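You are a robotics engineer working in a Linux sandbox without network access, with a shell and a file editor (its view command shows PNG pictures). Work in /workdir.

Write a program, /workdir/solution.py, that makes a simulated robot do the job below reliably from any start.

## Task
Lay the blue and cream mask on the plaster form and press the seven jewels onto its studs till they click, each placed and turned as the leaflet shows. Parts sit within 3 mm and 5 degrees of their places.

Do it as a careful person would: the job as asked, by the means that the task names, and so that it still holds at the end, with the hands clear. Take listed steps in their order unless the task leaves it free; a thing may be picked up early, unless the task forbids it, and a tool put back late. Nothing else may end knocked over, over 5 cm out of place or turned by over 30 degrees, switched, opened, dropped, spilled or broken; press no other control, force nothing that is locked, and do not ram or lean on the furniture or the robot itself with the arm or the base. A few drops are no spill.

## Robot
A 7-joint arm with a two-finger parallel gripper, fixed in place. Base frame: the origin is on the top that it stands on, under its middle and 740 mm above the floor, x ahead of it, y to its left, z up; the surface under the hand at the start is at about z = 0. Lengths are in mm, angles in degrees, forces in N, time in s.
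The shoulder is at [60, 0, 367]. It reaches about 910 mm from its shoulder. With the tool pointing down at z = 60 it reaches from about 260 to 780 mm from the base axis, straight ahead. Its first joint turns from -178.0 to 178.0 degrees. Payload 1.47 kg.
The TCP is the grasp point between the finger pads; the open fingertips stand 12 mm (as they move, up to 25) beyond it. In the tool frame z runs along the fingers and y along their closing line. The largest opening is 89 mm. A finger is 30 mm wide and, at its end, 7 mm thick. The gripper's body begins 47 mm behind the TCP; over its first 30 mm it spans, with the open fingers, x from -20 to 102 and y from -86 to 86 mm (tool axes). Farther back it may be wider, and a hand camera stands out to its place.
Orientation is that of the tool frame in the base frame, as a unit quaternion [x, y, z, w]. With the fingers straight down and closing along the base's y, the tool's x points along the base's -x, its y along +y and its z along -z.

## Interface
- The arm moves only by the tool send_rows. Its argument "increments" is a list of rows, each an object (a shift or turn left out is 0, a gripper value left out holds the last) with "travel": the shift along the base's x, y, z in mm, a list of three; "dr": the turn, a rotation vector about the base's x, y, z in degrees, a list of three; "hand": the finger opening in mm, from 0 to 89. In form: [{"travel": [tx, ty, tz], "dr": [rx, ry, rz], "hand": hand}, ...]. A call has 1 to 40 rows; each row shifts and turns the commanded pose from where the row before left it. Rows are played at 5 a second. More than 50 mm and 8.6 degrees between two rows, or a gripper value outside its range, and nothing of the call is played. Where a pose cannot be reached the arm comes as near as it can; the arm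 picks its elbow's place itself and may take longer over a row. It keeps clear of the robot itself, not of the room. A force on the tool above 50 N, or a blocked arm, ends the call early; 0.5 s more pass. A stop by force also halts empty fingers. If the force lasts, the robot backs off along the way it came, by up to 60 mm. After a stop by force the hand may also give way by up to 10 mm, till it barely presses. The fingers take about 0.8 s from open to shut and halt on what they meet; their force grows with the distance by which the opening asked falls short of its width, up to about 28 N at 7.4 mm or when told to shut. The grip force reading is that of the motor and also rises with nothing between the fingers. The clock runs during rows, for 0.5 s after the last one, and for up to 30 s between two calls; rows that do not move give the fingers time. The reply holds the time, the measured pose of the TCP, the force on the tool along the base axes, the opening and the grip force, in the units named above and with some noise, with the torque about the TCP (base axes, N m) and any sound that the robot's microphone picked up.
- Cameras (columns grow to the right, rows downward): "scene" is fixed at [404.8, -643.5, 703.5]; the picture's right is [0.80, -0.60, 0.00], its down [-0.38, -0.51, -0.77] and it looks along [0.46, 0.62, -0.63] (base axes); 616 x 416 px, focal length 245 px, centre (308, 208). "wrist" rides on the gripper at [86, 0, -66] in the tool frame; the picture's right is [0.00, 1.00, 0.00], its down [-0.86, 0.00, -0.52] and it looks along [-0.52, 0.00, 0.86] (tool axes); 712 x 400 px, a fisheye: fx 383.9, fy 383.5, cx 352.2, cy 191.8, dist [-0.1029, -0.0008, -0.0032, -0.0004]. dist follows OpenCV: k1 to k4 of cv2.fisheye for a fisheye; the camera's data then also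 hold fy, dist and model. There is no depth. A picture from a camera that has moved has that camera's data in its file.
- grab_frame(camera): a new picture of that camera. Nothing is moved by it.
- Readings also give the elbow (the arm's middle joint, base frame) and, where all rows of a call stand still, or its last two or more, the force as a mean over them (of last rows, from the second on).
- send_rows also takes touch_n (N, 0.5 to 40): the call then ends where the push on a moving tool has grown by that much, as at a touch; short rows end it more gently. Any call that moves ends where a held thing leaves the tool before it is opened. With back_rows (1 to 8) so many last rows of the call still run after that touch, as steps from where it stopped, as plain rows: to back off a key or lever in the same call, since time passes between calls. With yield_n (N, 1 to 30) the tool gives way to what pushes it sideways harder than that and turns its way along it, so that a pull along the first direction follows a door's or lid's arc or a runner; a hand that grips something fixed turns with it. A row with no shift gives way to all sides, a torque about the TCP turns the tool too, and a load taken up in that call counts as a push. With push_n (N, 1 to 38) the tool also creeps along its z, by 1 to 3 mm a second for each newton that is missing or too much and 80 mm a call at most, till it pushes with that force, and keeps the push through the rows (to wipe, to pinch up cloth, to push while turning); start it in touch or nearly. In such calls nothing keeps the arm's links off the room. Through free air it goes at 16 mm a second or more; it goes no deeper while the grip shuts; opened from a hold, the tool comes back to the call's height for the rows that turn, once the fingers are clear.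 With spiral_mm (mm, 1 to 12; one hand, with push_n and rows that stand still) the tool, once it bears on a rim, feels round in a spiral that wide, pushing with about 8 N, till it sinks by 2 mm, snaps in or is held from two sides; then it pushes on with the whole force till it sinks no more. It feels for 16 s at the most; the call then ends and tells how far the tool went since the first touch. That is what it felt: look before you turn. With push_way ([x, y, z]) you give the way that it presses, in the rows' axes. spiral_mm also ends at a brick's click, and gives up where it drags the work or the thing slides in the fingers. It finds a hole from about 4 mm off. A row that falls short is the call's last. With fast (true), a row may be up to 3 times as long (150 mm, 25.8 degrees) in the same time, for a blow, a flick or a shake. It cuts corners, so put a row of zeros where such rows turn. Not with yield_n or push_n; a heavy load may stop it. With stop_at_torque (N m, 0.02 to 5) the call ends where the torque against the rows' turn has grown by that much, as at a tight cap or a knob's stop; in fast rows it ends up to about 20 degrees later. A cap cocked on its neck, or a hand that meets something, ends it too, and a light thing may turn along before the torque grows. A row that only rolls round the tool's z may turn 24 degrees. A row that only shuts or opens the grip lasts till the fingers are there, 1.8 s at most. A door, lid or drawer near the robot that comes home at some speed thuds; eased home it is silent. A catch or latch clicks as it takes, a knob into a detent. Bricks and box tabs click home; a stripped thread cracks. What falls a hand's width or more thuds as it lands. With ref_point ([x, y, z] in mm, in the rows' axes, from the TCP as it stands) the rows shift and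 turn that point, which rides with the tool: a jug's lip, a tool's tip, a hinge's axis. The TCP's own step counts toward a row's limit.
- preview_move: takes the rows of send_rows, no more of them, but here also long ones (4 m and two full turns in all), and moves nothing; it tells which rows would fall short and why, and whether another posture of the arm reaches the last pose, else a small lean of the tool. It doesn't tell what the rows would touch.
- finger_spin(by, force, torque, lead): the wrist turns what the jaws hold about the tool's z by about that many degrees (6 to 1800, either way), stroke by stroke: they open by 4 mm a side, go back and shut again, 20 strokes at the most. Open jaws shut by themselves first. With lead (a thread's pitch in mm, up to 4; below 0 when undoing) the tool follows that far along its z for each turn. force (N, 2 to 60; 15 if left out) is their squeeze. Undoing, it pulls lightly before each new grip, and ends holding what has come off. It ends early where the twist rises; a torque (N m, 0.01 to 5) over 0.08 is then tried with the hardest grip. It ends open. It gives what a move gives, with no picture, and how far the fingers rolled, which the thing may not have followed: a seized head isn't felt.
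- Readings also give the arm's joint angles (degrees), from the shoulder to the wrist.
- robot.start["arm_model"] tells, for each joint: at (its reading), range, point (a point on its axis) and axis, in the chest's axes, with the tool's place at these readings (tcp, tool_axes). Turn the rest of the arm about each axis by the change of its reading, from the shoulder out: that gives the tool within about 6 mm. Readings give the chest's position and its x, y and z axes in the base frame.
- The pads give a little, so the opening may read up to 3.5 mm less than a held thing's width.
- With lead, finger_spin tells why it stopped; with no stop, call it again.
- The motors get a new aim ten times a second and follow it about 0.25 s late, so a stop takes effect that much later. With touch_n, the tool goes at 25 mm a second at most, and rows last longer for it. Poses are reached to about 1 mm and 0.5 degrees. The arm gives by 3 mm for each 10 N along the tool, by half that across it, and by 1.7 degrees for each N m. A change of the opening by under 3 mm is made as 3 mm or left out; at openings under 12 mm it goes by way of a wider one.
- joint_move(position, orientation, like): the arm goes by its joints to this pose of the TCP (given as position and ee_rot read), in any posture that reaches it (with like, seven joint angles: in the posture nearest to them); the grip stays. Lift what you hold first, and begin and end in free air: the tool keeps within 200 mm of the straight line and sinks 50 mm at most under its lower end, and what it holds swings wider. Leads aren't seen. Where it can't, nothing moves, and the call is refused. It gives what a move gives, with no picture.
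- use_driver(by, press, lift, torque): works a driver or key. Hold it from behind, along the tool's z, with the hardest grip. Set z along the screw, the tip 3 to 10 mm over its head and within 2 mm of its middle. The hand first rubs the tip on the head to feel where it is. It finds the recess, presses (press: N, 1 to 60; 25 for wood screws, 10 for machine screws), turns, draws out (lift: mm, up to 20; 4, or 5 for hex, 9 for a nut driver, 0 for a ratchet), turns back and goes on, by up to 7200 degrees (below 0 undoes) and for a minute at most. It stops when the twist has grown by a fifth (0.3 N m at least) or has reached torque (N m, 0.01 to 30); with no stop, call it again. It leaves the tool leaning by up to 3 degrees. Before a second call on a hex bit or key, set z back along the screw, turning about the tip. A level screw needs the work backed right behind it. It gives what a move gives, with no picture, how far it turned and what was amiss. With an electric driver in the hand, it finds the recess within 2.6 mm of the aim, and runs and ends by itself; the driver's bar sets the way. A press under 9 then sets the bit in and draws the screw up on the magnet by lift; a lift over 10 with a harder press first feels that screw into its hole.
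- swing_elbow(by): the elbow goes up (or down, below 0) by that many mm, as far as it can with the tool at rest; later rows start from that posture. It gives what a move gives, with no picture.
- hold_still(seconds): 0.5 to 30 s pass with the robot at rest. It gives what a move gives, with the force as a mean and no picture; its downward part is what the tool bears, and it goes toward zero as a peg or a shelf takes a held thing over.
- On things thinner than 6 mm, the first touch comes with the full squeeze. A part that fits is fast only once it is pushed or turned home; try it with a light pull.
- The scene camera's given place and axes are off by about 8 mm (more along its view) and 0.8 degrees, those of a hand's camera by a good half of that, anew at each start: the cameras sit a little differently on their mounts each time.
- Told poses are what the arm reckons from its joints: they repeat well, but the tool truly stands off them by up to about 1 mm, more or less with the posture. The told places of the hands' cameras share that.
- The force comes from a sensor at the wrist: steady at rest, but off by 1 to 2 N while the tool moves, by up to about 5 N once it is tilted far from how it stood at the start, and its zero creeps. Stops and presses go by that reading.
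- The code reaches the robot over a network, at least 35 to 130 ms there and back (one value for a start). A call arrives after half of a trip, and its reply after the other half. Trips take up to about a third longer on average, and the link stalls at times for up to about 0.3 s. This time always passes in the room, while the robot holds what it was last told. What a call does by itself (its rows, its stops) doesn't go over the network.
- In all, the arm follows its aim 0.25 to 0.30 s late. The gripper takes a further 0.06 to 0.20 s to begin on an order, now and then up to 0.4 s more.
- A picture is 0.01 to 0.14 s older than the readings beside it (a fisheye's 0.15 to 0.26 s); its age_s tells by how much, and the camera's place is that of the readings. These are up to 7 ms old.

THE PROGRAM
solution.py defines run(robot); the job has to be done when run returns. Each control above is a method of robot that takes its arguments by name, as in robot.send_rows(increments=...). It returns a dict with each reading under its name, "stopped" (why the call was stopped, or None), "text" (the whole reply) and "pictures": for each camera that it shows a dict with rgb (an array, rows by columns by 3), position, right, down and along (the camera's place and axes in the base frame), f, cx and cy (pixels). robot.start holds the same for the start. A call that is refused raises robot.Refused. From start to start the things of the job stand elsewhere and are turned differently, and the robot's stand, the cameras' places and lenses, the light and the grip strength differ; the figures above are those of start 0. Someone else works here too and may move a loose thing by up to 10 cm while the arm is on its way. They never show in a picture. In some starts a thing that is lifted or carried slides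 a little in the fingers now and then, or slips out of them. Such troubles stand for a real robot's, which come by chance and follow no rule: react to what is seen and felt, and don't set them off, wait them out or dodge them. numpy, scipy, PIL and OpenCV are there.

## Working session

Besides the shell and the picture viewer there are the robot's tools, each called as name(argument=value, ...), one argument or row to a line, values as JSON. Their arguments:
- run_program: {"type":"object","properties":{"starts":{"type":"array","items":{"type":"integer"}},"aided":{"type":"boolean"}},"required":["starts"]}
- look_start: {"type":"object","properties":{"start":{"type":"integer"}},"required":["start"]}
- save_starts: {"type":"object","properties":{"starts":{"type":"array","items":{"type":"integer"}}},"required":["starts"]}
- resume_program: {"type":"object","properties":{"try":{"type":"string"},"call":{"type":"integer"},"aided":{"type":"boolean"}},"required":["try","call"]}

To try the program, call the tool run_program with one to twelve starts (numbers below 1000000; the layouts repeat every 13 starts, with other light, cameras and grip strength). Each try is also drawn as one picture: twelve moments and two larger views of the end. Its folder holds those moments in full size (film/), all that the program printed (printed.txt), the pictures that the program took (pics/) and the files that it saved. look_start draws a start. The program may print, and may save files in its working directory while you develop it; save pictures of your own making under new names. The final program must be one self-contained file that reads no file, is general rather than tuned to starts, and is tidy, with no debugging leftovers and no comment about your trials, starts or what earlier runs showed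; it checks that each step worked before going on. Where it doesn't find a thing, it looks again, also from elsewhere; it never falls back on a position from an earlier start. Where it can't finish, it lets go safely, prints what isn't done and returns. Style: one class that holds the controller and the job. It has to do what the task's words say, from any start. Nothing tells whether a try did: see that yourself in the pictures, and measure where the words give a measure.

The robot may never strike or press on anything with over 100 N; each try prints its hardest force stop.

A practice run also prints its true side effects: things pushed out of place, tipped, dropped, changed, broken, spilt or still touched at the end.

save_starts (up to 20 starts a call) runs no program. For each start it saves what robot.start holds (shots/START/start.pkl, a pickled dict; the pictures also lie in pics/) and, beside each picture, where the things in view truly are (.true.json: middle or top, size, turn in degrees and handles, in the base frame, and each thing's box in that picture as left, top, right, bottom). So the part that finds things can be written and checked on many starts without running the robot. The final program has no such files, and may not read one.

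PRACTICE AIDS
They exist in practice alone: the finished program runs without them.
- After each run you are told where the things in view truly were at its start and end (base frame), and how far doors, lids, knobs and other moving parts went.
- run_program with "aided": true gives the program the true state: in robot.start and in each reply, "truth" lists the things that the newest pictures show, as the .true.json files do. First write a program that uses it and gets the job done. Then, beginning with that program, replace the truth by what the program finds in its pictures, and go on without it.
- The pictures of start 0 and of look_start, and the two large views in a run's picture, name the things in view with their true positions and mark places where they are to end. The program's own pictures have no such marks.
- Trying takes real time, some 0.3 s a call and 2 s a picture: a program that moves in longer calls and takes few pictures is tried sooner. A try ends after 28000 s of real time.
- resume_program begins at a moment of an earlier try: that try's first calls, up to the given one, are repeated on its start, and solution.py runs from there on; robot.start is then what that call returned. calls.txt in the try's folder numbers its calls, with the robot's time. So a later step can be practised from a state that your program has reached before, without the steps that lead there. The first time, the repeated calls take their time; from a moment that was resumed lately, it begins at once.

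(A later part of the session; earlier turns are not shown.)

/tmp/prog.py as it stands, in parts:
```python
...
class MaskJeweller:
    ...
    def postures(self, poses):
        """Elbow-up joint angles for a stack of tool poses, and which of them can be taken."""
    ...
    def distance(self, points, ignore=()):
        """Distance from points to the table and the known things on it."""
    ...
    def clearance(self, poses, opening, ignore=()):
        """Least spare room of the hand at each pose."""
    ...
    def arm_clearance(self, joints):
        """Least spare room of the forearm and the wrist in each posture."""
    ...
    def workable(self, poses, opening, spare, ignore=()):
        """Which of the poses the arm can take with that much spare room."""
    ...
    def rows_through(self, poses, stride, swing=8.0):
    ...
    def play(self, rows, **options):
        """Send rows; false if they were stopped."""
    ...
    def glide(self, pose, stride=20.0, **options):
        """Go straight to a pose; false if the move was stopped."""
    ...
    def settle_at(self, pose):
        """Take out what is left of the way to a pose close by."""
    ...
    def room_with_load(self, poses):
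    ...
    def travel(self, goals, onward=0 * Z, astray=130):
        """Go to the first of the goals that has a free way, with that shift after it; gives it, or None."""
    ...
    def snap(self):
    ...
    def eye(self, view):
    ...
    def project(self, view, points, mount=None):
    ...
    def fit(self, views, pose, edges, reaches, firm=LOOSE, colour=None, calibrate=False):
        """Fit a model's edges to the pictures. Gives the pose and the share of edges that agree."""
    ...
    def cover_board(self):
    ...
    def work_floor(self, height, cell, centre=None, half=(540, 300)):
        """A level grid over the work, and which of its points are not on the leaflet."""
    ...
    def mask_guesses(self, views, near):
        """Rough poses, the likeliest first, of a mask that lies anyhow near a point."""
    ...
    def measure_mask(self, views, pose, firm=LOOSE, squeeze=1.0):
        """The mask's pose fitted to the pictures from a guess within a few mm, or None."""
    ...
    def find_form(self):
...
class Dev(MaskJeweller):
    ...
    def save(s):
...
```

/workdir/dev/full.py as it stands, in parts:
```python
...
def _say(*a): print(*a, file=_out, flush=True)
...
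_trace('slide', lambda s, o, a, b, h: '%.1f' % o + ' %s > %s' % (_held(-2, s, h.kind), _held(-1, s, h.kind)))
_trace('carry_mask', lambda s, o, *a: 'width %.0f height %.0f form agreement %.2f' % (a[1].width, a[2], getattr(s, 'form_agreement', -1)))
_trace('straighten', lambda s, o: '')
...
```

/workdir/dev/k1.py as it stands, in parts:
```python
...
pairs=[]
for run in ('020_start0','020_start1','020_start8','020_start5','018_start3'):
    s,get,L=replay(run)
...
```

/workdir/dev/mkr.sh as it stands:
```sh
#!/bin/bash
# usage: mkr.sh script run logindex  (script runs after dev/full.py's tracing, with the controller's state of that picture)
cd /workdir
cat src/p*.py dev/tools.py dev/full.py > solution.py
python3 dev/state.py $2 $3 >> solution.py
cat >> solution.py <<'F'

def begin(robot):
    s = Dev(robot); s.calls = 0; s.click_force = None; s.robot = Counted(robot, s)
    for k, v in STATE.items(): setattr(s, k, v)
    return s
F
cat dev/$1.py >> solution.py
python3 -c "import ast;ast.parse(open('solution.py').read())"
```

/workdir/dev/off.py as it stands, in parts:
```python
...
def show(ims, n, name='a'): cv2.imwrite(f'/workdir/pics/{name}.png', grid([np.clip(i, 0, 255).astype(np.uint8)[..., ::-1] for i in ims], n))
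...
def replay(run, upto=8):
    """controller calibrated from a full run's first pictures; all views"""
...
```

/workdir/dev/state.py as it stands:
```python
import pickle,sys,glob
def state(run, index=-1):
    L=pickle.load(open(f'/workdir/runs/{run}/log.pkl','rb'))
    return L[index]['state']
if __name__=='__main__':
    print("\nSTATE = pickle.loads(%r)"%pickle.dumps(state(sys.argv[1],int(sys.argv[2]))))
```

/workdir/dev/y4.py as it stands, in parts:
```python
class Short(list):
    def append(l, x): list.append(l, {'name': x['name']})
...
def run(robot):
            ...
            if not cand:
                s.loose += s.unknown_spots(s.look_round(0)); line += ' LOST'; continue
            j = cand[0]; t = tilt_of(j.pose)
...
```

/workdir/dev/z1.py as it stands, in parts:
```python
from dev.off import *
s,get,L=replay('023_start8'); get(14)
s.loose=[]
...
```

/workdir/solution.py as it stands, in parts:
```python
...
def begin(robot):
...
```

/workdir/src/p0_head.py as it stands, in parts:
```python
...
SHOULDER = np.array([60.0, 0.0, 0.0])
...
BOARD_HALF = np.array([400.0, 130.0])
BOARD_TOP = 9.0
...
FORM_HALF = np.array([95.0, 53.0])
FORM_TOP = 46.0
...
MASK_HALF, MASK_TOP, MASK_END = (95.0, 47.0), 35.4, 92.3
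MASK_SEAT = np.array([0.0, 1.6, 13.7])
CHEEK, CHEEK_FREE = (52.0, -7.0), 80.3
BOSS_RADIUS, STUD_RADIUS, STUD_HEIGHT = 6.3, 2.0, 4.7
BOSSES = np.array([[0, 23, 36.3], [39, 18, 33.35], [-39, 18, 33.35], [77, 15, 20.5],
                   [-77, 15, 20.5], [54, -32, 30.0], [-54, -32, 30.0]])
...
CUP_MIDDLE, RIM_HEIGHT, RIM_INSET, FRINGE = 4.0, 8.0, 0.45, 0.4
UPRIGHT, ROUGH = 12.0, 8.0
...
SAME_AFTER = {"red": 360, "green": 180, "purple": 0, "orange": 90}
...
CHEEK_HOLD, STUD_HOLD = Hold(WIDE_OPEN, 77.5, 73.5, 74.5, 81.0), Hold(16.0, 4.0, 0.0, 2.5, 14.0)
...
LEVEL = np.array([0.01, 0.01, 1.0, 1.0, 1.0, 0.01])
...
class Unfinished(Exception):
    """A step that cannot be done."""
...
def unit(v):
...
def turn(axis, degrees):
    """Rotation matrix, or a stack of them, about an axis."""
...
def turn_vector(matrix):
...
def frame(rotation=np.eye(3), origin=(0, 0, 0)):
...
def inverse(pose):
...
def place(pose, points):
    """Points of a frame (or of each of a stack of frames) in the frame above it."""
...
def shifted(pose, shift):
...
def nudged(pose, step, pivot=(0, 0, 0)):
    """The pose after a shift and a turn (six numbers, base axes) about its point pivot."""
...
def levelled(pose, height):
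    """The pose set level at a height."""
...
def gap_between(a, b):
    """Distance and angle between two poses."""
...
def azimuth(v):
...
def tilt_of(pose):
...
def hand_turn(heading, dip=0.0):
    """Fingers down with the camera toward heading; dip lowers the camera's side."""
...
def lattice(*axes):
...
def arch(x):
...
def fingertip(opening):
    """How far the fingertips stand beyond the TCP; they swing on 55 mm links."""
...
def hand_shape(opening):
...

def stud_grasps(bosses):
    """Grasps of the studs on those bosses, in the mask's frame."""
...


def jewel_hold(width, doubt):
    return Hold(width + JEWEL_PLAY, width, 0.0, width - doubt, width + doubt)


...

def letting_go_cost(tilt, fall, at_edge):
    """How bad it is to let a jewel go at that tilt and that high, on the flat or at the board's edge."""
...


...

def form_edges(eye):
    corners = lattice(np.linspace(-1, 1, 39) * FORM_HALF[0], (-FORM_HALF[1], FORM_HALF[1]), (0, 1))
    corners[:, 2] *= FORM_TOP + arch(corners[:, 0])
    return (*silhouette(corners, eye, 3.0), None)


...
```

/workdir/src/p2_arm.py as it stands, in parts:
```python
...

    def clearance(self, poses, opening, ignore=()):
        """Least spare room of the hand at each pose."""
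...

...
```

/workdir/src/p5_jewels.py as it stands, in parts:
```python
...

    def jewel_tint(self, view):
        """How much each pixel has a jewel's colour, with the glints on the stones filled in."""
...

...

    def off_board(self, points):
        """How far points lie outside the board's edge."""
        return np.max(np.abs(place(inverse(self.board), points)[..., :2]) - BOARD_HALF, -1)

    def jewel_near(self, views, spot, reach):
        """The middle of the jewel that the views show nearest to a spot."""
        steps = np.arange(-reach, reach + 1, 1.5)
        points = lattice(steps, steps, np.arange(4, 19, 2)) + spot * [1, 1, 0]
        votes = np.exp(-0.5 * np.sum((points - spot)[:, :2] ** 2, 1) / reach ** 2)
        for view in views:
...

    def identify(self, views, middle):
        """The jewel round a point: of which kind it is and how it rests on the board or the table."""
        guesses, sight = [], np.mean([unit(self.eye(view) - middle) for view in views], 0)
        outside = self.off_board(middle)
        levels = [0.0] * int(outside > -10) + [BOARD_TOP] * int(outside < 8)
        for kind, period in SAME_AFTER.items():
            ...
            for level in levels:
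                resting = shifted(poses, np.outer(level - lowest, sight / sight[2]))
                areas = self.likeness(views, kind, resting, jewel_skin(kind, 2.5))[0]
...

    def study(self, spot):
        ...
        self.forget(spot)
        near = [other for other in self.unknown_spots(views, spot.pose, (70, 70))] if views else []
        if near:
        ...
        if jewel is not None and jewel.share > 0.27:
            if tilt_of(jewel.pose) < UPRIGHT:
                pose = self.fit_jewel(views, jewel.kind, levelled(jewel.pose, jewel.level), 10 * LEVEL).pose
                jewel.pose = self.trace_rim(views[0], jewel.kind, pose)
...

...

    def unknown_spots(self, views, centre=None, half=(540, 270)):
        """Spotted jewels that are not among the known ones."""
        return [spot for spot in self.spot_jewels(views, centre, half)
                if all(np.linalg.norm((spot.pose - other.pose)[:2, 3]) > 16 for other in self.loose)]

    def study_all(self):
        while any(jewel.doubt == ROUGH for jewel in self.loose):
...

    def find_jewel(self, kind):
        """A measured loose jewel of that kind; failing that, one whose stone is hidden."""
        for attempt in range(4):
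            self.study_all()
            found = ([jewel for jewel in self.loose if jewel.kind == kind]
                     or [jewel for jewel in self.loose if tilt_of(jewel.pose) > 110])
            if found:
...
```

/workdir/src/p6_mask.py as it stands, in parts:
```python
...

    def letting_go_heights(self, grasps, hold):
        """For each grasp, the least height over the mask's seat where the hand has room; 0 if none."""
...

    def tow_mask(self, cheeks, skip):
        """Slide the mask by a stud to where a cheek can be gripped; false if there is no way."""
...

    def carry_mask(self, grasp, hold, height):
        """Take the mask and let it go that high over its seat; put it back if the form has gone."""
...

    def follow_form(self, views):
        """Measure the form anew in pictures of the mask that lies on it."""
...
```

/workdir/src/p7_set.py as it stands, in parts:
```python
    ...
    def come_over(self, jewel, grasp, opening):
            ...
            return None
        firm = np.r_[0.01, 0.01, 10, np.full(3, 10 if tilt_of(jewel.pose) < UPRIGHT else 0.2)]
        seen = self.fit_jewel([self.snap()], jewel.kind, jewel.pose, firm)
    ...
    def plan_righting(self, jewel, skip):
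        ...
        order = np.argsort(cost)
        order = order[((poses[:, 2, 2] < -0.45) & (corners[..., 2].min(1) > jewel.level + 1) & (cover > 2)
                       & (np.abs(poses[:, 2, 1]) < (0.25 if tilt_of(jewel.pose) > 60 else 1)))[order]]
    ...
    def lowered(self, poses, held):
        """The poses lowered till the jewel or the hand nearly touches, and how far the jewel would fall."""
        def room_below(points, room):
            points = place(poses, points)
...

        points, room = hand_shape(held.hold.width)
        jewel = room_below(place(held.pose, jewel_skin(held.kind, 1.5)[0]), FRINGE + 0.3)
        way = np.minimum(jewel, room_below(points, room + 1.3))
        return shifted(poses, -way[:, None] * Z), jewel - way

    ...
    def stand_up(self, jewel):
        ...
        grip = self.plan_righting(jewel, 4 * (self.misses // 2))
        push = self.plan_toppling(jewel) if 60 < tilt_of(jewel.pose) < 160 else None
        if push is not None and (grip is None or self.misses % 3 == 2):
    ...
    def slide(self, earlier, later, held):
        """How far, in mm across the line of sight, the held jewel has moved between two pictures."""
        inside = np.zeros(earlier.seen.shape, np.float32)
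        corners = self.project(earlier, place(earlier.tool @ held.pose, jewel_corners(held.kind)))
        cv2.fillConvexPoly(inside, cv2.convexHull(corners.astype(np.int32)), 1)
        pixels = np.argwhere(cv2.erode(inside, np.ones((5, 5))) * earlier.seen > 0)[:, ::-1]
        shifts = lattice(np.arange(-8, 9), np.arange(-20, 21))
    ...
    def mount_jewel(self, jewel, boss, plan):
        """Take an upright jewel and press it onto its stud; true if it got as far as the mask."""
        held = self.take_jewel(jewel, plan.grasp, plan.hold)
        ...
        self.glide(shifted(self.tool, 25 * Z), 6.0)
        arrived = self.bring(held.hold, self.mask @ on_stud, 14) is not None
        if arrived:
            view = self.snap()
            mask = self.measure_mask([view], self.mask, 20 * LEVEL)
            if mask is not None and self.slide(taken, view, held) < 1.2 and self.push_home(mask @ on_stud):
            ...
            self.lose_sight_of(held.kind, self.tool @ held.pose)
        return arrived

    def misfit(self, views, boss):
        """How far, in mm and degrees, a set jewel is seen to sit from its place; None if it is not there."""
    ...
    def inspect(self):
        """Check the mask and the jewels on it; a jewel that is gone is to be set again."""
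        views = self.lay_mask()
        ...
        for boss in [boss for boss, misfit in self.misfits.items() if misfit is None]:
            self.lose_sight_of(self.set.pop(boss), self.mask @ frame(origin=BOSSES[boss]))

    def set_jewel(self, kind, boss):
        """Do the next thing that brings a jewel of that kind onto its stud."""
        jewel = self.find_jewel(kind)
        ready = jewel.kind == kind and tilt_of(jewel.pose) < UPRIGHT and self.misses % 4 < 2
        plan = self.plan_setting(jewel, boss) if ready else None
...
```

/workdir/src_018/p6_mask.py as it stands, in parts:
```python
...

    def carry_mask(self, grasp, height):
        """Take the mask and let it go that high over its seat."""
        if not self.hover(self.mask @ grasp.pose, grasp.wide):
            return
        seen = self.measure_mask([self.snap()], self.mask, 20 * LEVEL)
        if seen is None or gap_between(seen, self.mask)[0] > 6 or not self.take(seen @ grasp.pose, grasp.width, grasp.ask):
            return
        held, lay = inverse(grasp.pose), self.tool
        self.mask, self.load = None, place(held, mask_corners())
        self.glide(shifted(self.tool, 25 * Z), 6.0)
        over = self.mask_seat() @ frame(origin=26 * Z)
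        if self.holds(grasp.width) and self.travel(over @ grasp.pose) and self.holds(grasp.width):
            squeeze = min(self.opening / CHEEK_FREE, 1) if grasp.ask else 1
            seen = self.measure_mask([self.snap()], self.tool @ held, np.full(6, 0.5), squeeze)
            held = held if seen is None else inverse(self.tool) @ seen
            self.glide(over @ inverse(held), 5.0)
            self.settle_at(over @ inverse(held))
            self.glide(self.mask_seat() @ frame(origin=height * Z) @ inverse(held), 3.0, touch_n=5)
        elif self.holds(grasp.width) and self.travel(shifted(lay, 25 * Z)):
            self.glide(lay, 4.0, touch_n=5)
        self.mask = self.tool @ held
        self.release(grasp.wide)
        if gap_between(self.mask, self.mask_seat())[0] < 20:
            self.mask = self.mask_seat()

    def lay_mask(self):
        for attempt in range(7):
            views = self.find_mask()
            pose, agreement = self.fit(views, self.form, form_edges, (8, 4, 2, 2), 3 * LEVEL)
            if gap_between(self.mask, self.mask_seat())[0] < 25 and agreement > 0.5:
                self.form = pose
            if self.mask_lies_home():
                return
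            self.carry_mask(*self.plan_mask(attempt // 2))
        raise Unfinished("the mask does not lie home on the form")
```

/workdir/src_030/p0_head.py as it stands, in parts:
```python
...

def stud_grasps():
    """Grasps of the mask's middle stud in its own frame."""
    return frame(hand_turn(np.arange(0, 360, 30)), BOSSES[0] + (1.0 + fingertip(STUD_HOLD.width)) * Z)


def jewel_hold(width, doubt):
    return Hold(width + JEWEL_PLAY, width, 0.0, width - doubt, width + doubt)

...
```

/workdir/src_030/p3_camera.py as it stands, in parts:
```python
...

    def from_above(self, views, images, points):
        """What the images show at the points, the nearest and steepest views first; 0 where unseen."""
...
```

```bash
cd /workdir && grep -v -E "straighten|look_round|NONE" runs/032_start2/trace.txt | sed -n 1,42p | cut -c1-170; cat > dev/z7.py <<'E'
from dev.off import *
s,get,L=replay('032_start2')
ids=[i for i,l in enumerate(L) if any('mask' in t['name'] for t in l['truth'])]
V=[get(i) for i in ids]
d=[np.linalg.norm(s.eye(v)-[379,-47,20]) for v in V]
best=np.argsort(d)[:6]; ims=[]
for b in best:
    v=V[b]; u=s.project(v,np.array([379,-47,20.])); print(ids[b],round(d[b]),u)
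    ims.append(cv2.getRectSubPix(v.rgb,(400,300),tuple(map(float,u))))
show(ims,3)
E
dev/py dev/z7.py
```

```text
[18|6] find_mask [120.  259.1   8.8] yaw 7.7 tilt 0.2{blue a [120 260  32] y8 t0} 0.75
[21|7] measure_mask moved [0.2 0.3 0.2] [-0.  -0.1 -0.1] 0.73
[28|7] take True want 77.5 got 76.8
--- drop 0 from [ 2. 72. 70.]
[43|6] find_mask [453.4 129.3  27.9] yaw -91.6 tilt 17.0{blue a [454 123  50] y-91 t17} 0.77
[43|6] follow_form rel seat [-5.7 52.2  3.8] [-8.4 15.4 54. ]
[46|7] measure_mask moved [-0.2  1.   0.1] [-0.  -0.1 -0.1] 0.93
[53|7] take True want 77.5 got 77.6
[57|8] measure_mask moved [-0.4  0.3 -0.5] [-0.4 -0.2  0.2] 0.89
[65|8] carry_mask width 78 height 6 form agreement 0.55
[74|11] find_mask [419.7 168.9  23.1] yaw -146.1 tilt 0.1{blue a [421 170  46] y-146 t0} 0.87
[74|11] follow_form rel seat [-0.   0.3 -0.6] [ 0.5  0.  -0. ]
[79|12] measure_mask moved [ 0.5 -0.2  0.1] [-0.  -0.1  0. ] 0.94
[86|12] take True want 4.0 got 4.8
[87|12] play stopped: stopped in row 5: the held thing left the tool; the commanded pose is now the measured one
--- drop 1 from [-36. -12.  70.]
[112|9] find_mask [423.8 159.9  22.7] yaw -147.5 tilt 0.3{blue a [425 161  46] y-147 t0} 0.88
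[112|9] follow_form rel seat [ 0.1  0.2 -0.9] [-0.3  0.1 -0. ]
[117|10] measure_mask moved [-0.1 -0.4  0.1] [-0.  -0.   0.1] 0.93
[124|10] take True want 4.0 got 4.8
[125|10] play stopped: stopped in row 5: the held thing left the tool; the commanded pose is now the measured one
--- drop 2 from [-17.   8.  70.]
[141|6] find_mask [428.  148.8  21.8] yaw -149.2 tilt 5.2{blue a [429 148  45] y-149 t5} 0.84
[141|6] follow_form rel seat [ 0.1  0.7 -0.6] [0.1 0.2 0.1]
[146|7] measure_mask moved [-0.3  0.1  0.2] [-0.  0.  0.] 0.76
[153|7] take True want 77.5 got 74.8
[154|7] play stopped: stopped in row 3: the held thing left the tool; the commanded pose is now the measured one
--- drop 3 from [  7. -27.  70.]
[168|6] find_mask [428.1 148.6  22.2] yaw -149.5 tilt 5.5{blue a [429 148  45] y-149 t5} 0.91
[168|6] follow_form rel seat [ 0.2  0.5 -0.6] [-0.3  0.1 -0.3]
[173|7] measure_mask moved [-0.  -0.9  0. ] [-0.  0.  0.] 0.97
[180|7] take True want 4.0 got 4.8
[181|7] play stopped: stopped in row 5: the held thing left the tool; the commanded pose is now the measured one
--- drop 4 from [-56. -38.  70.]
[206|9] find_mask [429.5 141.7  21.3] yaw -150.9 tilt 5.3{blue a [431 140  45] y-150 t5} 0.92
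[206|9] follow_form rel seat [-0.   0.3 -0.9] [-0.5 -0.1 -0.1]
[211|10] measure_mask moved [ 0.1 -0.6  0.1] [-0.  0.  0.] 0.96
[218|10] take True want 4.0 got 4.8
[219|10] play stopped: stopped in row 5: the held thing left the tool; the commanded pose is now the measured one
--- drop 5 from [-42.  -2.  70.]
[246|9] find_mask [429.2 136.5  20.9] yaw -153.8 tilt 5.3{blue a [430 135  44] y-153 t5} 0.89
[246|9] follow_form rel seat [ 0.2  0.6 -0.8] [-0.4  0.   0. ]
35 171 [409.1  -81.68]
48 174 [242.07 -59.73]
2 184 [105.12 -20.87]
1 185 [196.38 -88.07]
5 200 [519.86  -2.2 ]
22 208 [ 168.07 -133.28]
```

View /workdir/pics/a.png

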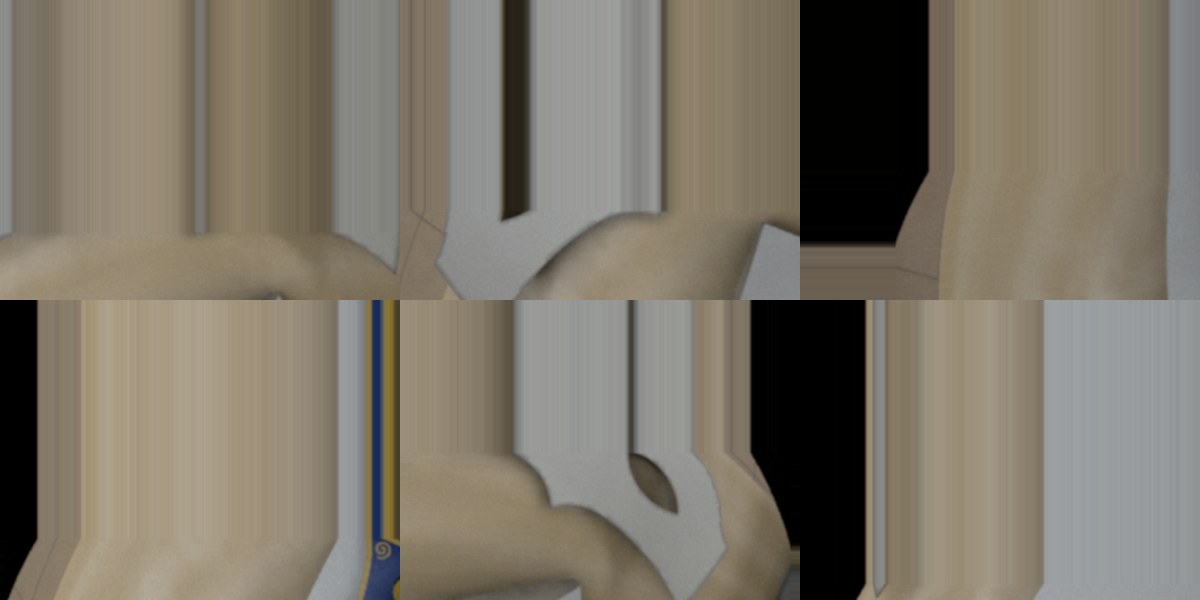

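```bash
cd /workdir
cat > /tmp/e.py <<'E'
from dev.sub import *
cut('src/p6_mask.py','    def letting_go_heights(','    def tow_mask(','''    def letting_go_heights(self, cheeks):
        """For each grasp, the least height over the mask's seat where the hand has room; 0 if none."""
        heights = np.arange(1.0, 15.0)
        ends = (self.mask_seat() @ frame(origin=heights[:, None] * Z))[:, None] @ cheeks
        free = self.mask_within_reach(ends.reshape(-1, 4, 4), CHEEK_HOLD, 1.5).reshape(len(heights), -1)
        return heights[free.argmax(0)] * free.any(0)

''')
cut('src/p6_mask.py','    def carry_mask(','    def follow_form(','''    def carry_mask(self, grasp, height):
        """Take the mask and let it go that high over its seat; put it back if the form has gone."""
        held, form_is_there = self.take_mask(grasp, CHEEK_HOLD), True
        if held is None:
            return
        lay, self.mask, self.load = self.tool, None, place(held, mask_corners())
        self.glide(shifted(self.tool, 25 * Z), 6.0)
        over = shifted(self.mask_seat(), 26 * Z)
        arrived = self.bring(CHEEK_HOLD, self.mask_seat() @ inverse(held), 26) is not None
        if arrived:
            view = self.snap()
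            seen = self.measure_mask([view], self.tool @ held, np.full(6, 0.5), min(self.opening / CHEEK_FREE, 1))
            held = held if seen is None else inverse(self.tool) @ seen
            self.form_agreement = self.fit([view], self.form, form_edges, (8, 4, 2), 20 * LEVEL)[1]
            form_is_there = self.form_agreement > 0.25
        if arrived and form_is_there:
            self.glide(over @ inverse(held), 5.0)
            self.settle_at(over @ inverse(held))
            self.glide(self.mask_seat() @ frame(origin=height * Z) @ inverse(held), 3.0, touch_n=5)
        elif self.bring(CHEEK_HOLD, lay, 25) is not None:
            self.glide(lay, 4.0, touch_n=5)
        self.mask = self.tool @ held if self.holds(CHEEK_HOLD) else levelled(self.tool @ held, BOARD_TOP + MASK_SEAT[2])
        self.release(CHEEK_HOLD.wide)
        if gap_between(self.mask, self.mask_seat())[0] < 20:
            self.mask = self.mask_seat()
        if not form_is_there:
            self.find_form()

    def move_mask(self, skip):
        """Bring the mask to the form by a cheek; if no cheek can be gripped, tow it clear."""
        cheeks = cheek_grasps()
        heights = self.letting_go_heights(cheeks)
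        usable = np.flatnonzero((heights > 0) & self.mask_within_reach(self.mask @ cheeks, CHEEK_HOLD))
        if len(usable):
            self.carry_mask(cheeks[usable[skip % len(usable)]], heights[usable[skip % len(usable)]])
        elif self.set or not self.tow_mask(cheeks[heights > 0], skip):
            raise Unfinished("the mask cannot be reached")

''')
sub('dev/full.py',"'width %.0f height %.0f form agreement %.2f' % (a[1].width, a[2],","'height %.0f form agreement %.2f' % (a[1],")
E
dev/py /tmp/e.py; cat > dev/z5.py <<'E'

def true_mask(s):
    T = [t for t in s.things if 'mask' in t['name']]
    return '%s y%d t%d' % (np.int32(T[0]['centre']), T[0]['yaw'], T[0]['tilt']) if T else '?'

class Dropped(Exception): pass

def drop(s, grasp, height):
    held = s.take_mask(grasp, CHEEK_HOLD); rng = s.rng
    if held is None: return
    s.mask, s.load = None, place(held, mask_corners())
    s.glide(shifted(s.tool, 25 * Z), 6.0)
    for _ in range(30):
        off = np.r_[rng.uniform(-110, 110), rng.uniform(-90, 90), rng.choice(HEIGHTS)]
        goal = s.form @ frame(turn(Z, rng.uniform(-90, 90)), off) @ inverse(held)
        if s.workable(goal[None], 89, 10)[0] and s.room_with_load(goal[None])[0] > 5 and np.linalg.norm((goal[:3, 3] - SHOULDER)[:2]) > 330: break
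    ok = s.holds(CHEEK_HOLD) and s.travel(goal) is not None
    s.mask = levelled(s.tool @ held, BOARD_TOP + MASK_SEAT[2]); s.release(89)
    raise Dropped(('from %s' % off.round()) if ok else 'slipped')
Dev.carry_mask = drop

def run(robot):
    s = begin(robot); s.rng = np.random.default_rng(SEED)
    s.overview = s.cover_board()
    seen = []; fm = s.find_mask
    def spy():
        try: return fm()
        finally: seen.append(true_mask(s))
    s.find_mask = spy
    for n in range(COUNT):
        try:
            seen.clear(); s.log = s.log[-3:]; s.lay_mask(); print('home', seen); break
        except Dropped as e:
            print(seen, '|', e); _say('--- drop', n, e)
        except Unfinished as e:
            print(seen, 'FAILED', e); break
    s.save()
SEED, COUNT, HEIGHTS = 1, 20, (70, 90, 110)
E
dev/mkr.sh z5 030_start2 34
```

```text
(no output)
```

resume_program(
  try="030_start2",
  call=109,
  aided=true,
)

```text
start 2: the program ran to its end; ended at 503 s after 165 calls; force stops 0; side effects: none; picture: runs/033_start2/film.png
truly, at the start (base frame, mm): plaster face form middle [418.0, 174.0, 37.0], turned -147.0 degrees; blue and cream mask middle [120.0, 260.0, 32.0], turned 8.0 degrees; red teardrop jewel middle [653.0, 366.0, 16.0], turned -45.0 degrees; green pointed jewel middle [773.0, 270.0, 13.0], turned 18.0 degrees; green pointed jewel middle [568.0, 217.0, 16.0], turned -37.0 degrees; purple round jewel middle [697.0, 190.0, 16.0], turned -170.0 degrees; purple round jewel middle [582.0, 352.0, 16.0], turned -124.0 degrees; orange square jewel middle [731.0, 326.0, 16.0], turned 174.0 degrees; orange square jewel middle [633.0, 458.0, 8.0], turned 99.0 degrees
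truly, at the end (base frame, mm): plaster face form middle [418.0, 174.0, 37.0], turned -147.0 degrees; blue and cream mask middle [405.0, 431.0, 32.0], turned 174.0 degrees; red teardrop jewel middle [653.0, 366.0, 16.0], turned -45.0 degrees; green pointed jewel middle [773.0, 270.0, 13.0], turned 18.0 degrees; green pointed jewel middle [568.0, 217.0, 16.0], turned -37.0 degrees; purple round jewel middle [697.0, 190.0, 16.0], turned -170.0 degrees; purple round jewel middle [582.0, 352.0, 16.0], turned -124.0 degrees; orange square jewel middle [731.0, 326.0, 16.0], turned 174.0 degrees; orange square jewel middle [633.0, 458.0, 8.0], turned 99.0 degrees; jewel leaflet middle [454.0, 576.0, 133.0], turned 1.0 degrees; jewel project board middle [366.0, 288.0, 5.0], turned 2.0 degrees
['[120 260  32] y8 t0'] | from [ 3. 81. 70.]
['[462  97  53] y-63 t22'] | from [-41. -14.  70.]
['[446 204  52] y-81 t11'] | from [-20.   9.  70.]
['[443 178  55] y-97 t10'] | from [  8. -31.  70.]
['[389 188  52] y-112 t16'] | from [-43.  -8. 110.]
['[440 247  37] y170 t32', '[405 431  32] y174 t34'] FAILED the mask cannot be reached
```

```bash
cd /workdir && cat > /tmp/e.py <<'E'
from dev.sub import *
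cut('src/p6_mask.py','    def tow_mask(','    def carry_mask(','''    def towing_tracks(self, cheeks):
        """Runs of mask poses, the shortest first, that slide it to where a cheek can be gripped and level it."""
        corners = mask_corners()
        floor = place(self.mask, corners)[:, 2].min()
        tilt = turn_vector(levelled(self.mask, 0)[:3, :3] @ self.mask[:3, :3].T)
        rocking = nudged(self.mask, np.linspace(0, 1, 5)[:, None] * np.r_[0, 0, 0, tilt])
        rocking = shifted(rocking, (floor - place(rocking, corners)[..., 2].min(1))[:, None] * Z)
        body = np.vstack([corners, mask_skin(6.0)[0] - 2 * Z])
        for span, bearing in lattice(np.arange(0, 181, 15), np.arange(0, 360, 20)):
            shifts = np.linspace(0, span, 7)[:, None] * (turn(Z, bearing) @ X)
            track = np.vstack([shifted(self.mask, shifts), shifted(rocking[1:], shifts[-1])])
            room = self.distance(np.maximum(place(track, body), [-np.inf, -np.inf, floor + 5]), ["mask"]).min(1)
            if (room.min() >= min(room[0] - 1, 2) and room[-1] >= 2
                    and self.mask_within_reach(track[-1] @ cheeks, CHEEK_HOLD, 8.0).any()):
                yield track

    def tow_mask(self, cheeks, skip):
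        """Draw the mask clear by one of its studs; false if there is no way."""
        studs = stud_grasps()[self.mask_within_reach(self.mask @ stud_grasps(), STUD_HOLD)]
        for track in self.towing_tracks(cheeks) if len(studs) else ():
            free = [stud for stud in studs if self.mask_within_reach(track @ stud, STUD_HOLD).all()]
            if free:
                way = unit((track[-1] - track[0])[:3, 3])
                free.sort(key=lambda stud: abs(stud[0, 3]) / 100 - abs((self.mask @ stud)[:3, 1] @ way))
                held = self.take_mask(free[skip % len(free)], STUD_HOLD)
                if held is not None:
                    self.play(self.rows_through(track[1:] @ inverse(held), 4.0, 3.0), touch_n=8)
                    self.mask = self.tool @ held
                    self.release(STUD_HOLD.wide)
                return True
        return False

''')
cut('src/p0_head.py','def stud_grasps(','def jewel_hold(','''def stud_grasps():
    """Grasps of those of the mask's studs that stand free enough, in its own frame."""
    boss, heading = lattice(np.flatnonzero(np.abs(BOSSES[:, 0]) < 60), np.arange(0, 360, 30)).T
    return frame(hand_turn(heading), BOSSES[boss.astype(int)] + (1.0 + fingertip(STUD_HOLD.width)) * Z)


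''')
E
dev/py /tmp/e.py; cat > dev/z2.py <<'E'
from dev.off import *
import time
for run,idx,m in (('030_start5',-1,frame(turn(Z,5.7),[15.1,276.1,10])),('033_start2',-1,None),('033_start2',None,None)):
    s,get,L=replay(run)
    if idx is None: idx=[i for i,l in enumerate(L) if l['state']['mask'] is not None and tilt_of(l['state']['mask'])>25][0]
    v=get(idx); s.joints=L[idx]['joints']
    if m is not None: s.mask=m
    elif idx==-1:
        V=[get(i) for i in (-3,-2,-1)]; s.mask=s.measure_mask(V,next(s.mask_guesses(V,s.mask[:3,3])))
    print(s.mask[:3,3],tilt_of(s.mask),s.mask[2,:3], place(s.mask,mask_corners())[:,2].min())
    C=cheek_grasps(); h=s.letting_go_heights(C); print('cheeks',s.mask_within_reach(s.mask@C,CHEEK_HOLD).sum())
    s.take_mask=lambda g,h: print('take',g[:3,3],azimuth(g[:3,0]))
    t0=time.time(); print(s.tow_mask(C[h>0],0), time.time()-t0, [(t[-1]-t[0])[:3,3] for t in islice(s.towing_tracks(C[h>0]),2)])
E
dev/py dev/z2.py
```

```text
[ 15.1 276.1  10. ] 0.0 [0. 0. 1.] 9.481867662438994
cheeks 0
take [39.  18.  58.9] -30.000000000330044
True 1.0038557052612305 [array([15.  , 25.98,  0.  ]), array([ 5.21, 29.54,  0.  ])]
[403.46 417.86  12.66] 34.059437901955505 [-0.05  0.56  0.83] -1.7556348922705407
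cheeks 0
False 0.012543201446533203 []
[437.05 234.74  17.18] 32.067336805352824 [-0.    0.53  0.85] 7.111936385599046
cheeks 0
take [ 0.   23.   61.85] 149.99999999985
True 2.6252505779266357 [array([37.5 , 64.95, -9.55]), array([13.02, 73.86, -9.55])]
```

```bash
cd /workdir && sed -i 's/^SEED, COUNT, HEIGHTS.*/SEED, COUNT, HEIGHTS = 2, 25, (70, 100, 130)/' dev/z5.py && dev/mkr.sh z5 030_start2 34
```

```text
(no output)
```

resume_program(
  try="030_start2",
  call=109,
  aided=true,
)

```text
start 2: the program ran to its end; ended at 727 s after 297 calls; force stops 0; side effects: none; picture: runs/034_start2/film.png
truly, at the start (base frame, mm): plaster face form middle [418.0, 174.0, 37.0], turned -147.0 degrees; blue and cream mask middle [120.0, 260.0, 32.0], turned 8.0 degrees; red teardrop jewel middle [653.0, 366.0, 16.0], turned -45.0 degrees; green pointed jewel middle [773.0, 270.0, 13.0], turned 18.0 degrees; green pointed jewel middle [568.0, 217.0, 16.0], turned -37.0 degrees; purple round jewel middle [697.0, 190.0, 16.0], turned -170.0 degrees; purple round jewel middle [582.0, 352.0, 16.0], turned -124.0 degrees; orange square jewel middle [731.0, 326.0, 16.0], turned 174.0 degrees; orange square jewel middle [633.0, 458.0, 8.0], turned 99.0 degrees
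truly, at the end (base frame, mm): plaster face form middle [418.0, 174.0, 37.0], turned -147.0 degrees; blue and cream mask middle [317.0, 153.0, 32.0], turned -104.0 degrees; red teardrop jewel middle [653.0, 366.0, 16.0], turned -45.0 degrees; green pointed jewel middle [773.0, 270.0, 13.0], turned 18.0 degrees; green pointed jewel middle [568.0, 217.0, 16.0], turned -37.0 degrees; purple round jewel middle [697.0, 190.0, 16.0], turned -170.0 degrees; purple round jewel middle [582.0, 352.0, 16.0], turned -124.0 degrees; orange square jewel middle [731.0, 326.0, 16.0], turned 174.0 degrees; orange square jewel middle [633.0, 458.0, 8.0], turned 99.0 degrees; jewel project board middle [366.0, 288.0, 5.0], turned 2.0 degrees
['[120 260  32] y8 t0'] | from [-52. -36. 100.]
['[462 244  36] y150 t19'] | from [ 22.  41. 130.]
['[431 115  46] y171 t14', '[382  41  23] y172 t0'] | from [-98. -41.  70.]
['[485 266  57] y-139 t16'] | from [-77. -12. 100.]
['[477 220  56] y-117 t14'] | from [-17.  24. 130.]
['[450 161  51] y-111 t13'] | from [-24. -56. 130.]
['[410 261  37] y-170 t32', '[421 295  32] y-170 t0'] | from [  2.  70. 130.]
['[459 109  42] y-171 t12', '[466  52  23] y-171 t0'] | from [ 93.  -5. 130.]
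['[317 153  32] y-104 t30'] FAILED the mask cannot be reached
```

```bash
cd /workdir && cat > dev/z2.py <<'E'
from dev.off import *
import time
s,get,L=replay('034_start2'); s.joints=L[-1]['joints']
V=[get(i) for i in (-3,-2,-1)]; s.mask=s.measure_mask(V,next(s.mask_guesses(V,s.mask[:3,3])))
print(s.mask[:3,3],tilt_of(s.mask),s.mask[:3,2],s.mask[2,:3], place(s.mask,mask_corners())[:,2].min())
C=cheek_grasps(); h=s.letting_go_heights(C); print('cheeks',s.clearance(s.mask@C,89,['mask']).round(), s.postures(s.mask@C)[1]*1)
P=s.mask@stud_grasps(); J,f=s.postures(P); print(s.clearance(P,16,['mask']).round(), f*1, s.arm_clearance(J).round())
t0=time.time(); print([(t[-1]-t[0])[:3,3] for t in islice(s.towing_tracks(C[h>0]),2)])
show([v.rgb for v in V[:2]],2)
E
dev/py dev/z2.py
```

```text
[327.61 150.64  11.82] 29.969982550486076 [-0.49  0.08  0.87] [-0.05  0.5   0.87] -1.7925919535687616
cheeks [ -7.  -7. -17. -17.  -9.  -5.  -3. -15.  -5.  -9. -15.  -3. -11.  -4.  -0. -17.  -4. -11. -17.  -0. -12.  -6.  -1.  -9.  -6. -15. -22.  -1.] [1 1 0 0 1 1 0 0 1 1 0 0 1 1 1 1 1 1 1 1 1 1 1 1 1 1 1 1]
[ 19.  20.  18.  19.  20.  18.  19.  20.  18.  19.  20.  18.  23.  26.  26.  23.  24.  25.  23.  26.  26.  18.  18.  25.   7.   8.   8.   8.   7.   8.   7.   8.   8.
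   8.   7.   8.  12.  10.   9.  11.  10.   9.  12.  10.  -8. -25. -26. -11.   8.   6.   6.   8.   6.   6.   8.   6.   6.   8.   0.   6.] [1 1 0 0 1 1 1 1 1 1 1 1 1 1 1 0 1 1 1 1 1 1 1 1 1 1 0 1 1 1 1 1 1 1 1 1 1 1 1 0 1 1 1 1 1 1 1 1 1 1 1 0 1 1 1 1 1 1 1 1] [38. 38. 38. 38. 38. 38. 38. 38. 38. 38. 38. 38. 30. 30. 30. 30. 30. 30. 30. 30. 30. 30. 30. 30. 55. 55. 55. 55. 55. 56. 56. 56. 56. 56. 56. 55. 27. 27. 27. 27. 27. 27.
 27. 27. 27. 27. 27. 27. 69. 69. 69. 69. 69. 69. 69. 69. 69. 69. 69. 69.]
[]
```

View /workdir/pics/a.png

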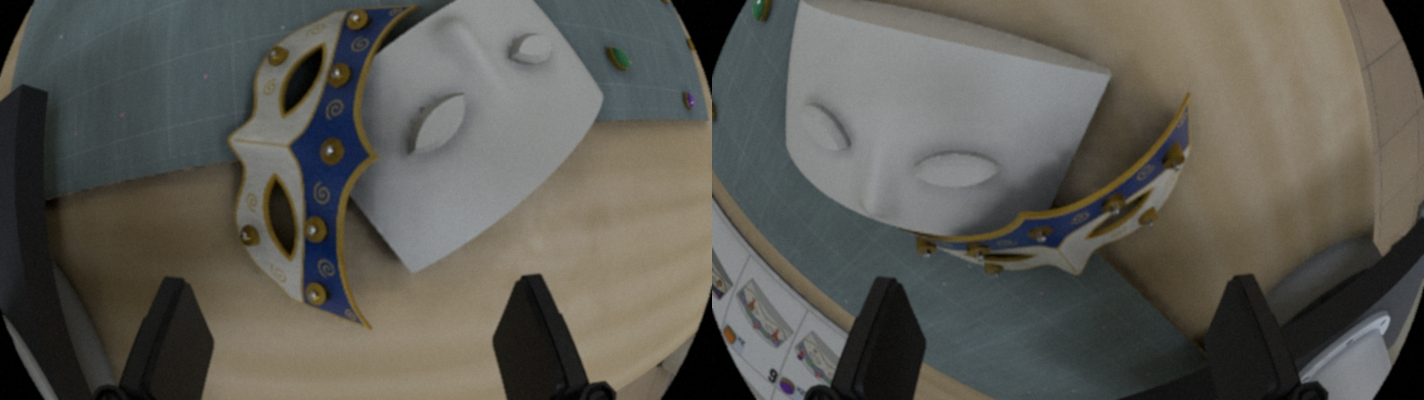

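```bash
cd /workdir && cat > /tmp/e.py <<'E'
from dev.sub import *
cut('src/p6_mask.py','    def towing_tracks(','    def tow_mask(','''    def towing_tracks(self, cheeks):
        """Runs of mask poses, the shortest first, that slide it to where a cheek can be gripped and level it."""
        corners, body, flat = mask_corners(), mask_skin(6.0)[0], levelled(self.mask, self.mask[2, 3])
        tilt = turn_vector(flat[:3, :3] @ self.mask[:3, :3].T)
        for span, bearing in lattice(np.arange(0, 181, 15), np.arange(0, 360, 20)):
            shifts = np.linspace(0, span, 7)[:, None] * (turn(Z, bearing) @ X)
            sliding = shifted(self.mask, shifts)
            sink = self.height_over_floor(place(flat, corners) + shifts[-1])
            track = np.vstack([sliding, nudged(sliding[-1], np.linspace(0.25, 1, 4)[:, None] * np.r_[0, 0, -sink, tilt])])
            points = place(track, np.vstack([corners, body]))
            heights = self.height_over_floor(place(sliding, corners))
            room = self.distance(np.maximum(points, [-np.inf, -np.inf, BOARD_TOP + 5]), ["mask"]).min(1)
            if (room.min() >= min(room[0] - 1, 2) and room[-1] >= 2 and heights.min() > min(heights[0], 0) - 3
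                    and self.mask_within_reach(track[-1] @ cheeks, CHEEK_HOLD, 8.0).any()):
                yield track

''')
cut('src/p7_set.py','        def room_below(points, room):','        return shifted(poses, -way','''        points, room = hand_shape(held.hold.width)
        jewel = self.height_over_floor(place(poses @ held.pose, jewel_skin(held.kind, 1.5)[0]), FRINGE + 0.3)
        way = np.minimum(jewel, self.height_over_floor(place(poses, points), room + 1.3))
''')
cut('src/p5_jewels.py','    def off_board(self, points):','    def jewel_near(','')
sub('src/p2_arm.py','    def clearance(self','''    def off_board(self, points):
        """How far points lie outside the board's edge."""
        return np.max(np.abs(place(inverse(self.board), points)[..., :2]) - BOARD_HALF, -1)

    def height_over_floor(self, points, room=0.0):
        """How far each set of points can sink till one has just its room over the board or the table."""
        return (points[..., 2] - room - BOARD_TOP * (self.off_board(points) < room)).min(-1)

    def clearance(self''')
E
dev/py /tmp/e.py; dev/py dev/z2.py | tail -1; cat >> dev/z2.py <<'E'
s.take_mask=lambda g,h: print('take',g[:3,3],azimuth(g[:3,0]))
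t0=time.time(); print(s.tow_mask(C[h>0],0), time.time()-t0)
E
dev/py dev/z2.py | tail -2
```

```text
[array([-42.29,  15.39,  -2.3 ]), array([-45. ,   0. ,  -2.3])]
take [-54.   -32.    55.55] 179.99999999981998
True 0.5729317665100098
```

```bash
cd /workdir && cat > /tmp/e.py <<'E'
from dev.sub import *
sub('src/p3_camera.py','    def from_above(self','''    def covered(self, view, bodies):
        """1 at the pixels that any of the convex bodies covers, each given by its corners."""
        image = np.zeros_like(view.seen)
        for corners in bodies:
            cv2.fillConvexPoly(image, cv2.convexHull(self.project(view, corners).round().astype(np.int32)), 1)
        return image

    def from_above(self''')
sub('src/p0_head.py','''def form_edges(eye):
    corners = lattice(np.linspace(-1, 1, 39) * FORM_HALF[0], (-FORM_HALF[1], FORM_HALF[1]), (0, 1))
    corners[:, 2] *= FORM_TOP + arch(corners[:, 0])
    return (*silhouette(corners, eye, 3.0), None)''','''def arched_block(half, top):
    corners = lattice(np.linspace(-1, 1, 39) * half[0], (-half[1], half[1]), (0, 1))
    corners[:, 2] *= top + arch(corners[:, 0])
    return corners


def form_edges(eye):
    return (*silhouette(arched_block(FORM_HALF, FORM_TOP), eye, 3.0), None)''')
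cut('src/p5_jewels.py','    def jewel_tint(self, view):','    def identify(','''    def hidden_by_work(self, view):
        """1 at the pixels that show the form, the mask or the jewels set on it."""
        blocks = ((self.form, FORM_HALF, FORM_TOP), (self.mask, (97, 50), MASK_TOP + 6))
        return self.covered(view, [place(pose, arched_block(half, top)) for pose, half, top in blocks if pose is not None]
                            + self.set_bodies())

    def set_bodies(self):
        return [place(self.mask, BOSSES[boss] + 1.1 * jewel_corners(kind)) for boss, kind in self.set.items()]

    def jewel_tint(self, view):
        """How much each pixel shows a loose jewel: with the glints on its stone, without the mask's trim."""
        gold, stones = self.colour(view, "gold"), sum(self.colour(view, kind) for kind in SAME_AFTER)
        tint = np.maximum(gold + stones, ndimage.binary_fill_holes(gold + stones > 0.5) * self.colour(view, "pale"))
        if not self.laid:
            return tint
        collar = (BOSS_RADIUS + 1) * turn(Z, np.arange(0, 360, 30)) @ X
        bosses = self.covered(view, [place(self.mask, boss + np.vstack([collar, collar - 3 * Z])) for boss in BOSSES])
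        size = 1 + 2 * int(3 * view.focus[0] / np.linalg.norm(self.eye(view) - place(self.mask, BOSSES[0])))
        stray = cv2.morphologyEx((stones + gold * (1 - bosses)) * (1 - self.covered(view, self.set_bodies())),
                                 cv2.MORPH_OPEN, cv2.getStructuringElement(cv2.MORPH_ELLIPSE, (size, size)))
        return np.where(self.hidden_by_work(view), stray, tint)

    def spots_on(self, views, surface, free=True):
        """Small patches of jewel colour on a grid of 2 mm."""
        tint = self.from_above(views, [self.jewel_tint(view) for view in views], surface) * free
        stones = {kind: cv2.blur(self.from_above(views, [self.colour(view, kind) for view in views], surface), (7, 7))
                  for kind in SAME_AFTER}
        near, round_it = cv2.GaussianBlur(tint, (0, 0), 2.2), cv2.GaussianBlur(tint, (0, 0), 10)
        peaks = (near == cv2.dilate(near, np.ones((15, 15)))) & (near > 0.3) & (near > 2.2 * round_it)
        spots = []
        for peak in zip(*np.nonzero(peaks)):
            kind = max(stones, key=lambda name: stones[name][peak])
            spots.append(SimpleNamespace(kind=kind if stones[kind][peak] > 0.25 else None, doubt=ROUGH,
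                                         pose=frame(origin=surface[peak] - 4 * Z)))
        return spots

    def spot_strays(self, views):
        """Jewels that lie loose on the laid mask."""
        x, y = np.meshgrid(*(np.arange(-half, half + 1, 2) for half in FORM_HALF))
        return self.spots_on(views, place(self.form, np.dstack([x, y, FORM_TOP + arch(x) + 11]))) if self.laid else []

    def spot_jewels(self, views, centre=None, half=(540, 270)):
        """Jewels on and round the board that are not yet known."""
        clear = [SimpleNamespace(**{**vars(view), "seen": view.seen * (1 - self.hidden_by_work(view))}) for view in views]
        spots = self.spots_on(clear, *self.work_floor(13, 2, centre, half)) + self.spot_strays(views)
        return [spot for spot in spots if all(np.linalg.norm((spot.pose - other.pose)[:2, 3]) > 16 for other in self.loose)]

    def on_form(self, point):
        return self.laid and np.all(np.abs(place(inverse(self.form), point)[:2]) < FORM_HALF + 1)

    def jewel_near(self, views, spot, reach):
        """The middle of the jewel that the views show nearest to a spot."""
        steps = np.arange(-reach, reach + 1, 1.5)
        points = lattice(steps, steps, np.arange(-8, 9, 2)) + [*spot[:2], spot[2] if self.on_form(spot) else 11]
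        votes = np.exp(-0.5 * np.sum((points - spot)[:, :2] ** 2, 1) / reach ** 2)
        for view in views:
            blur = 6 * view.focus[0] / np.linalg.norm(self.eye(view) - spot)
            votes *= sample(cv2.GaussianBlur(self.jewel_tint(view), (0, 0), blur), self.project(view, points)) + 0.02
        return points[np.argmax(votes)]

''')
cut('src/p5_jewels.py','    def unknown_spots(','    def study_all(','')
sub('src/p5_jewels.py','near = [other for other in self.unknown_spots(views, spot.pose, (70, 70))] if views else []','near = self.spot_jewels(views, spot.pose, (70, 70)) if views else []')
sub('src/p5_jewels.py','self.unknown_spots(','self.spot_jewels(')
sub('src/p5_jewels.py','''how it rests on the board or the table."""''','''how it rests on the board, the table or the mask."""''')
sub('src/p5_jewels.py','levels = [0.0] * int(outside > -10) + [BOARD_TOP] * int(outside < 8)','levels = [None] if self.on_form(middle) else [0.0] * int(outside > -10) + [BOARD_TOP] * int(outside < 8)')
sub('src/p5_jewels.py','resting = shifted(poses, np.outer(level - lowest, sight / sight[2]))','resting = poses if level is None else shifted(poses, np.outer(level - lowest, sight / sight[2]))')
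sub('src/p5_jewels.py','            if tilt_of(jewel.pose) < UPRIGHT:\n','            if stands(jewel):\n')
sub('src/p0_head.py','def letting_go_cost(','''def stands(jewel):
    """Whether a measured jewel stands upright on the board or the table."""
    return jewel.level is not None and tilt_of(jewel.pose) < UPRIGHT


def letting_go_cost(''')
sub('src/p5_jewels.py','''            found = ([jewel for jewel in self.loose if jewel.kind == kind]
''','''            found = ([jewel for jewel in self.loose if jewel.level is None]
                     or [jewel for jewel in self.loose if jewel.kind == kind]
''')
sub('src/p5_jewels.py','"""A measured loose jewel of that kind; failing that, one whose stone is hidden."""','"""A stray jewel on the mask, else a loose one of that kind, else one whose stone is hidden."""')
sub('src/p7_set.py','np.full(3, 10 if tilt_of(jewel.pose) < UPRIGHT else 0.2)','np.full(3, 10 if stands(jewel) else 0.2)')
sub('src/p7_set.py','corners[..., 2].min(1) > jewel.level + 1','corners[..., 2].min(1) > (jewel.level or 0) + 1')
sub('src/p7_set.py','if 60 < tilt_of(jewel.pose) < 160 else None','if 60 < tilt_of(jewel.pose) < 160 and jewel.level is not None else None')
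sub('src/p7_set.py','jewel.kind == kind and tilt_of(jewel.pose) < UPRIGHT and','jewel.kind == kind and stands(jewel) and')
cut('src/p7_set.py','        inside = np.zeros(earlier','        pixels = np.argwhere','''        inside = self.covered(earlier, [place(earlier.tool @ held.pose, jewel_corners(held.kind))])
''')
sub('src/p7_set.py','''        """Take an upright jewel and press it onto its stud; true if it got as far as the mask."""''','''        """Take an upright jewel and press it onto its stud; false if it was not even lifted."""''')
sub('src/p7_set.py','''        arrived = self.bring(held.hold, self.mask @ on_stud, 14) is not None
        if arrived:
            view = self.snap()
            mask =''','''        if self.bring(held.hold, self.mask @ on_stud, 14) is not None:
            view = self.snap()
            mask =''')
sub('src/p7_set.py','''        return arrived

    def misfit''','''        return True

    def misfit''')
sub('src/p7_set.py','''            self.lose_sight_of(self.set.pop(boss), self.mask @ frame(origin=BOSSES[boss]))
''','''            self.lose_sight_of(self.set.pop(boss), self.mask @ frame(origin=BOSSES[boss]))
        self.loose += self.spot_jewels(views, self.form, (130, 90))
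''')
sub('src/p7_set.py','''"""Check the mask and the jewels on it; a jewel that is gone is to be set again."""''','''"""Check the mask and the jewels on and beside it; a jewel that is gone is to be set again."""''')
E
dev/py /tmp/e.py; sed -i 's/s.unknown_spots/s.spot_jewels/' dev/y4.py; cat > dev/z8.py <<'E'
from dev.off import *
import sys
for run in ('030_start0','030_start1','023_start8','018_start3'):
    s,get,L=replay(run); out=[]
    ids=[i for i in range(2,len(L)) if all(L[i-k]['name']=='find_mask' for k in range(3)) and (i+1==len(L) or L[i+1]['name']!='find_mask') and 'state' in L[i]]
    for i in ids:
        V=[get(i-k) for k in (2,1,0)]
        if s.mask[2,3]<18: continue
        m=s.measure_mask(V,s.mask)
        if m is None: continue
        s.mask=m; s.laid=True
        x, y = np.meshgrid(*(np.arange(-half, half + 1, 2) for half in FORM_HALF)); S=place(s.form, np.dstack([x, y, FORM_TOP + arch(x) + 11]))
        t=cv2.GaussianBlur(s.from_above(V,[s.jewel_tint(v) for v in V],S),(0,0),2.2)
        out.append('%d:%.2f/%d'%(len(s.set),t.max(),len(s.spot_jewels(V,s.form,(130,90)))))
    print(run,out)
E
dev/py dev/z8.py
```

```text
030_start0 ['7:0.00/0']
030_start1 ['7:0.02/0']
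023_start8 ['6:0.00/0', '7:0.04/0']Traceback (most recent call last):
  File "/workdir/dev/z8.py", line 9, in <module>
    m=s.measure_mask(V,s.mask)
  File "/tmp/prog.py", line 1037, in measure_mask
    start = self.fit(views, pose, edges, reaches, np.maximum(firm, 2 * LEVEL))[0]
            ~~~~~~~~^^^^^^^^^^^^^^^^^^^^^^^^^^^^^^^^^^^^^^^^^^^^^^^^^^^^^^^^^^
  File "/tmp/prog.py", line 817, in fit
    local, onward, contrast = edges(place(inverse(moved), self.eye(view)))
                              ~~~~~^^^^^^^^^^^^^^^^^^^^^^^^^^^^^^^^^^^^^^^
  File "/tmp/prog.py", line 1031, in edges
    for boss, kind in self.set.items():
                      ^^^^^^^^^^^^^^
AttributeError: 'list' object has no attribute 'items'
```

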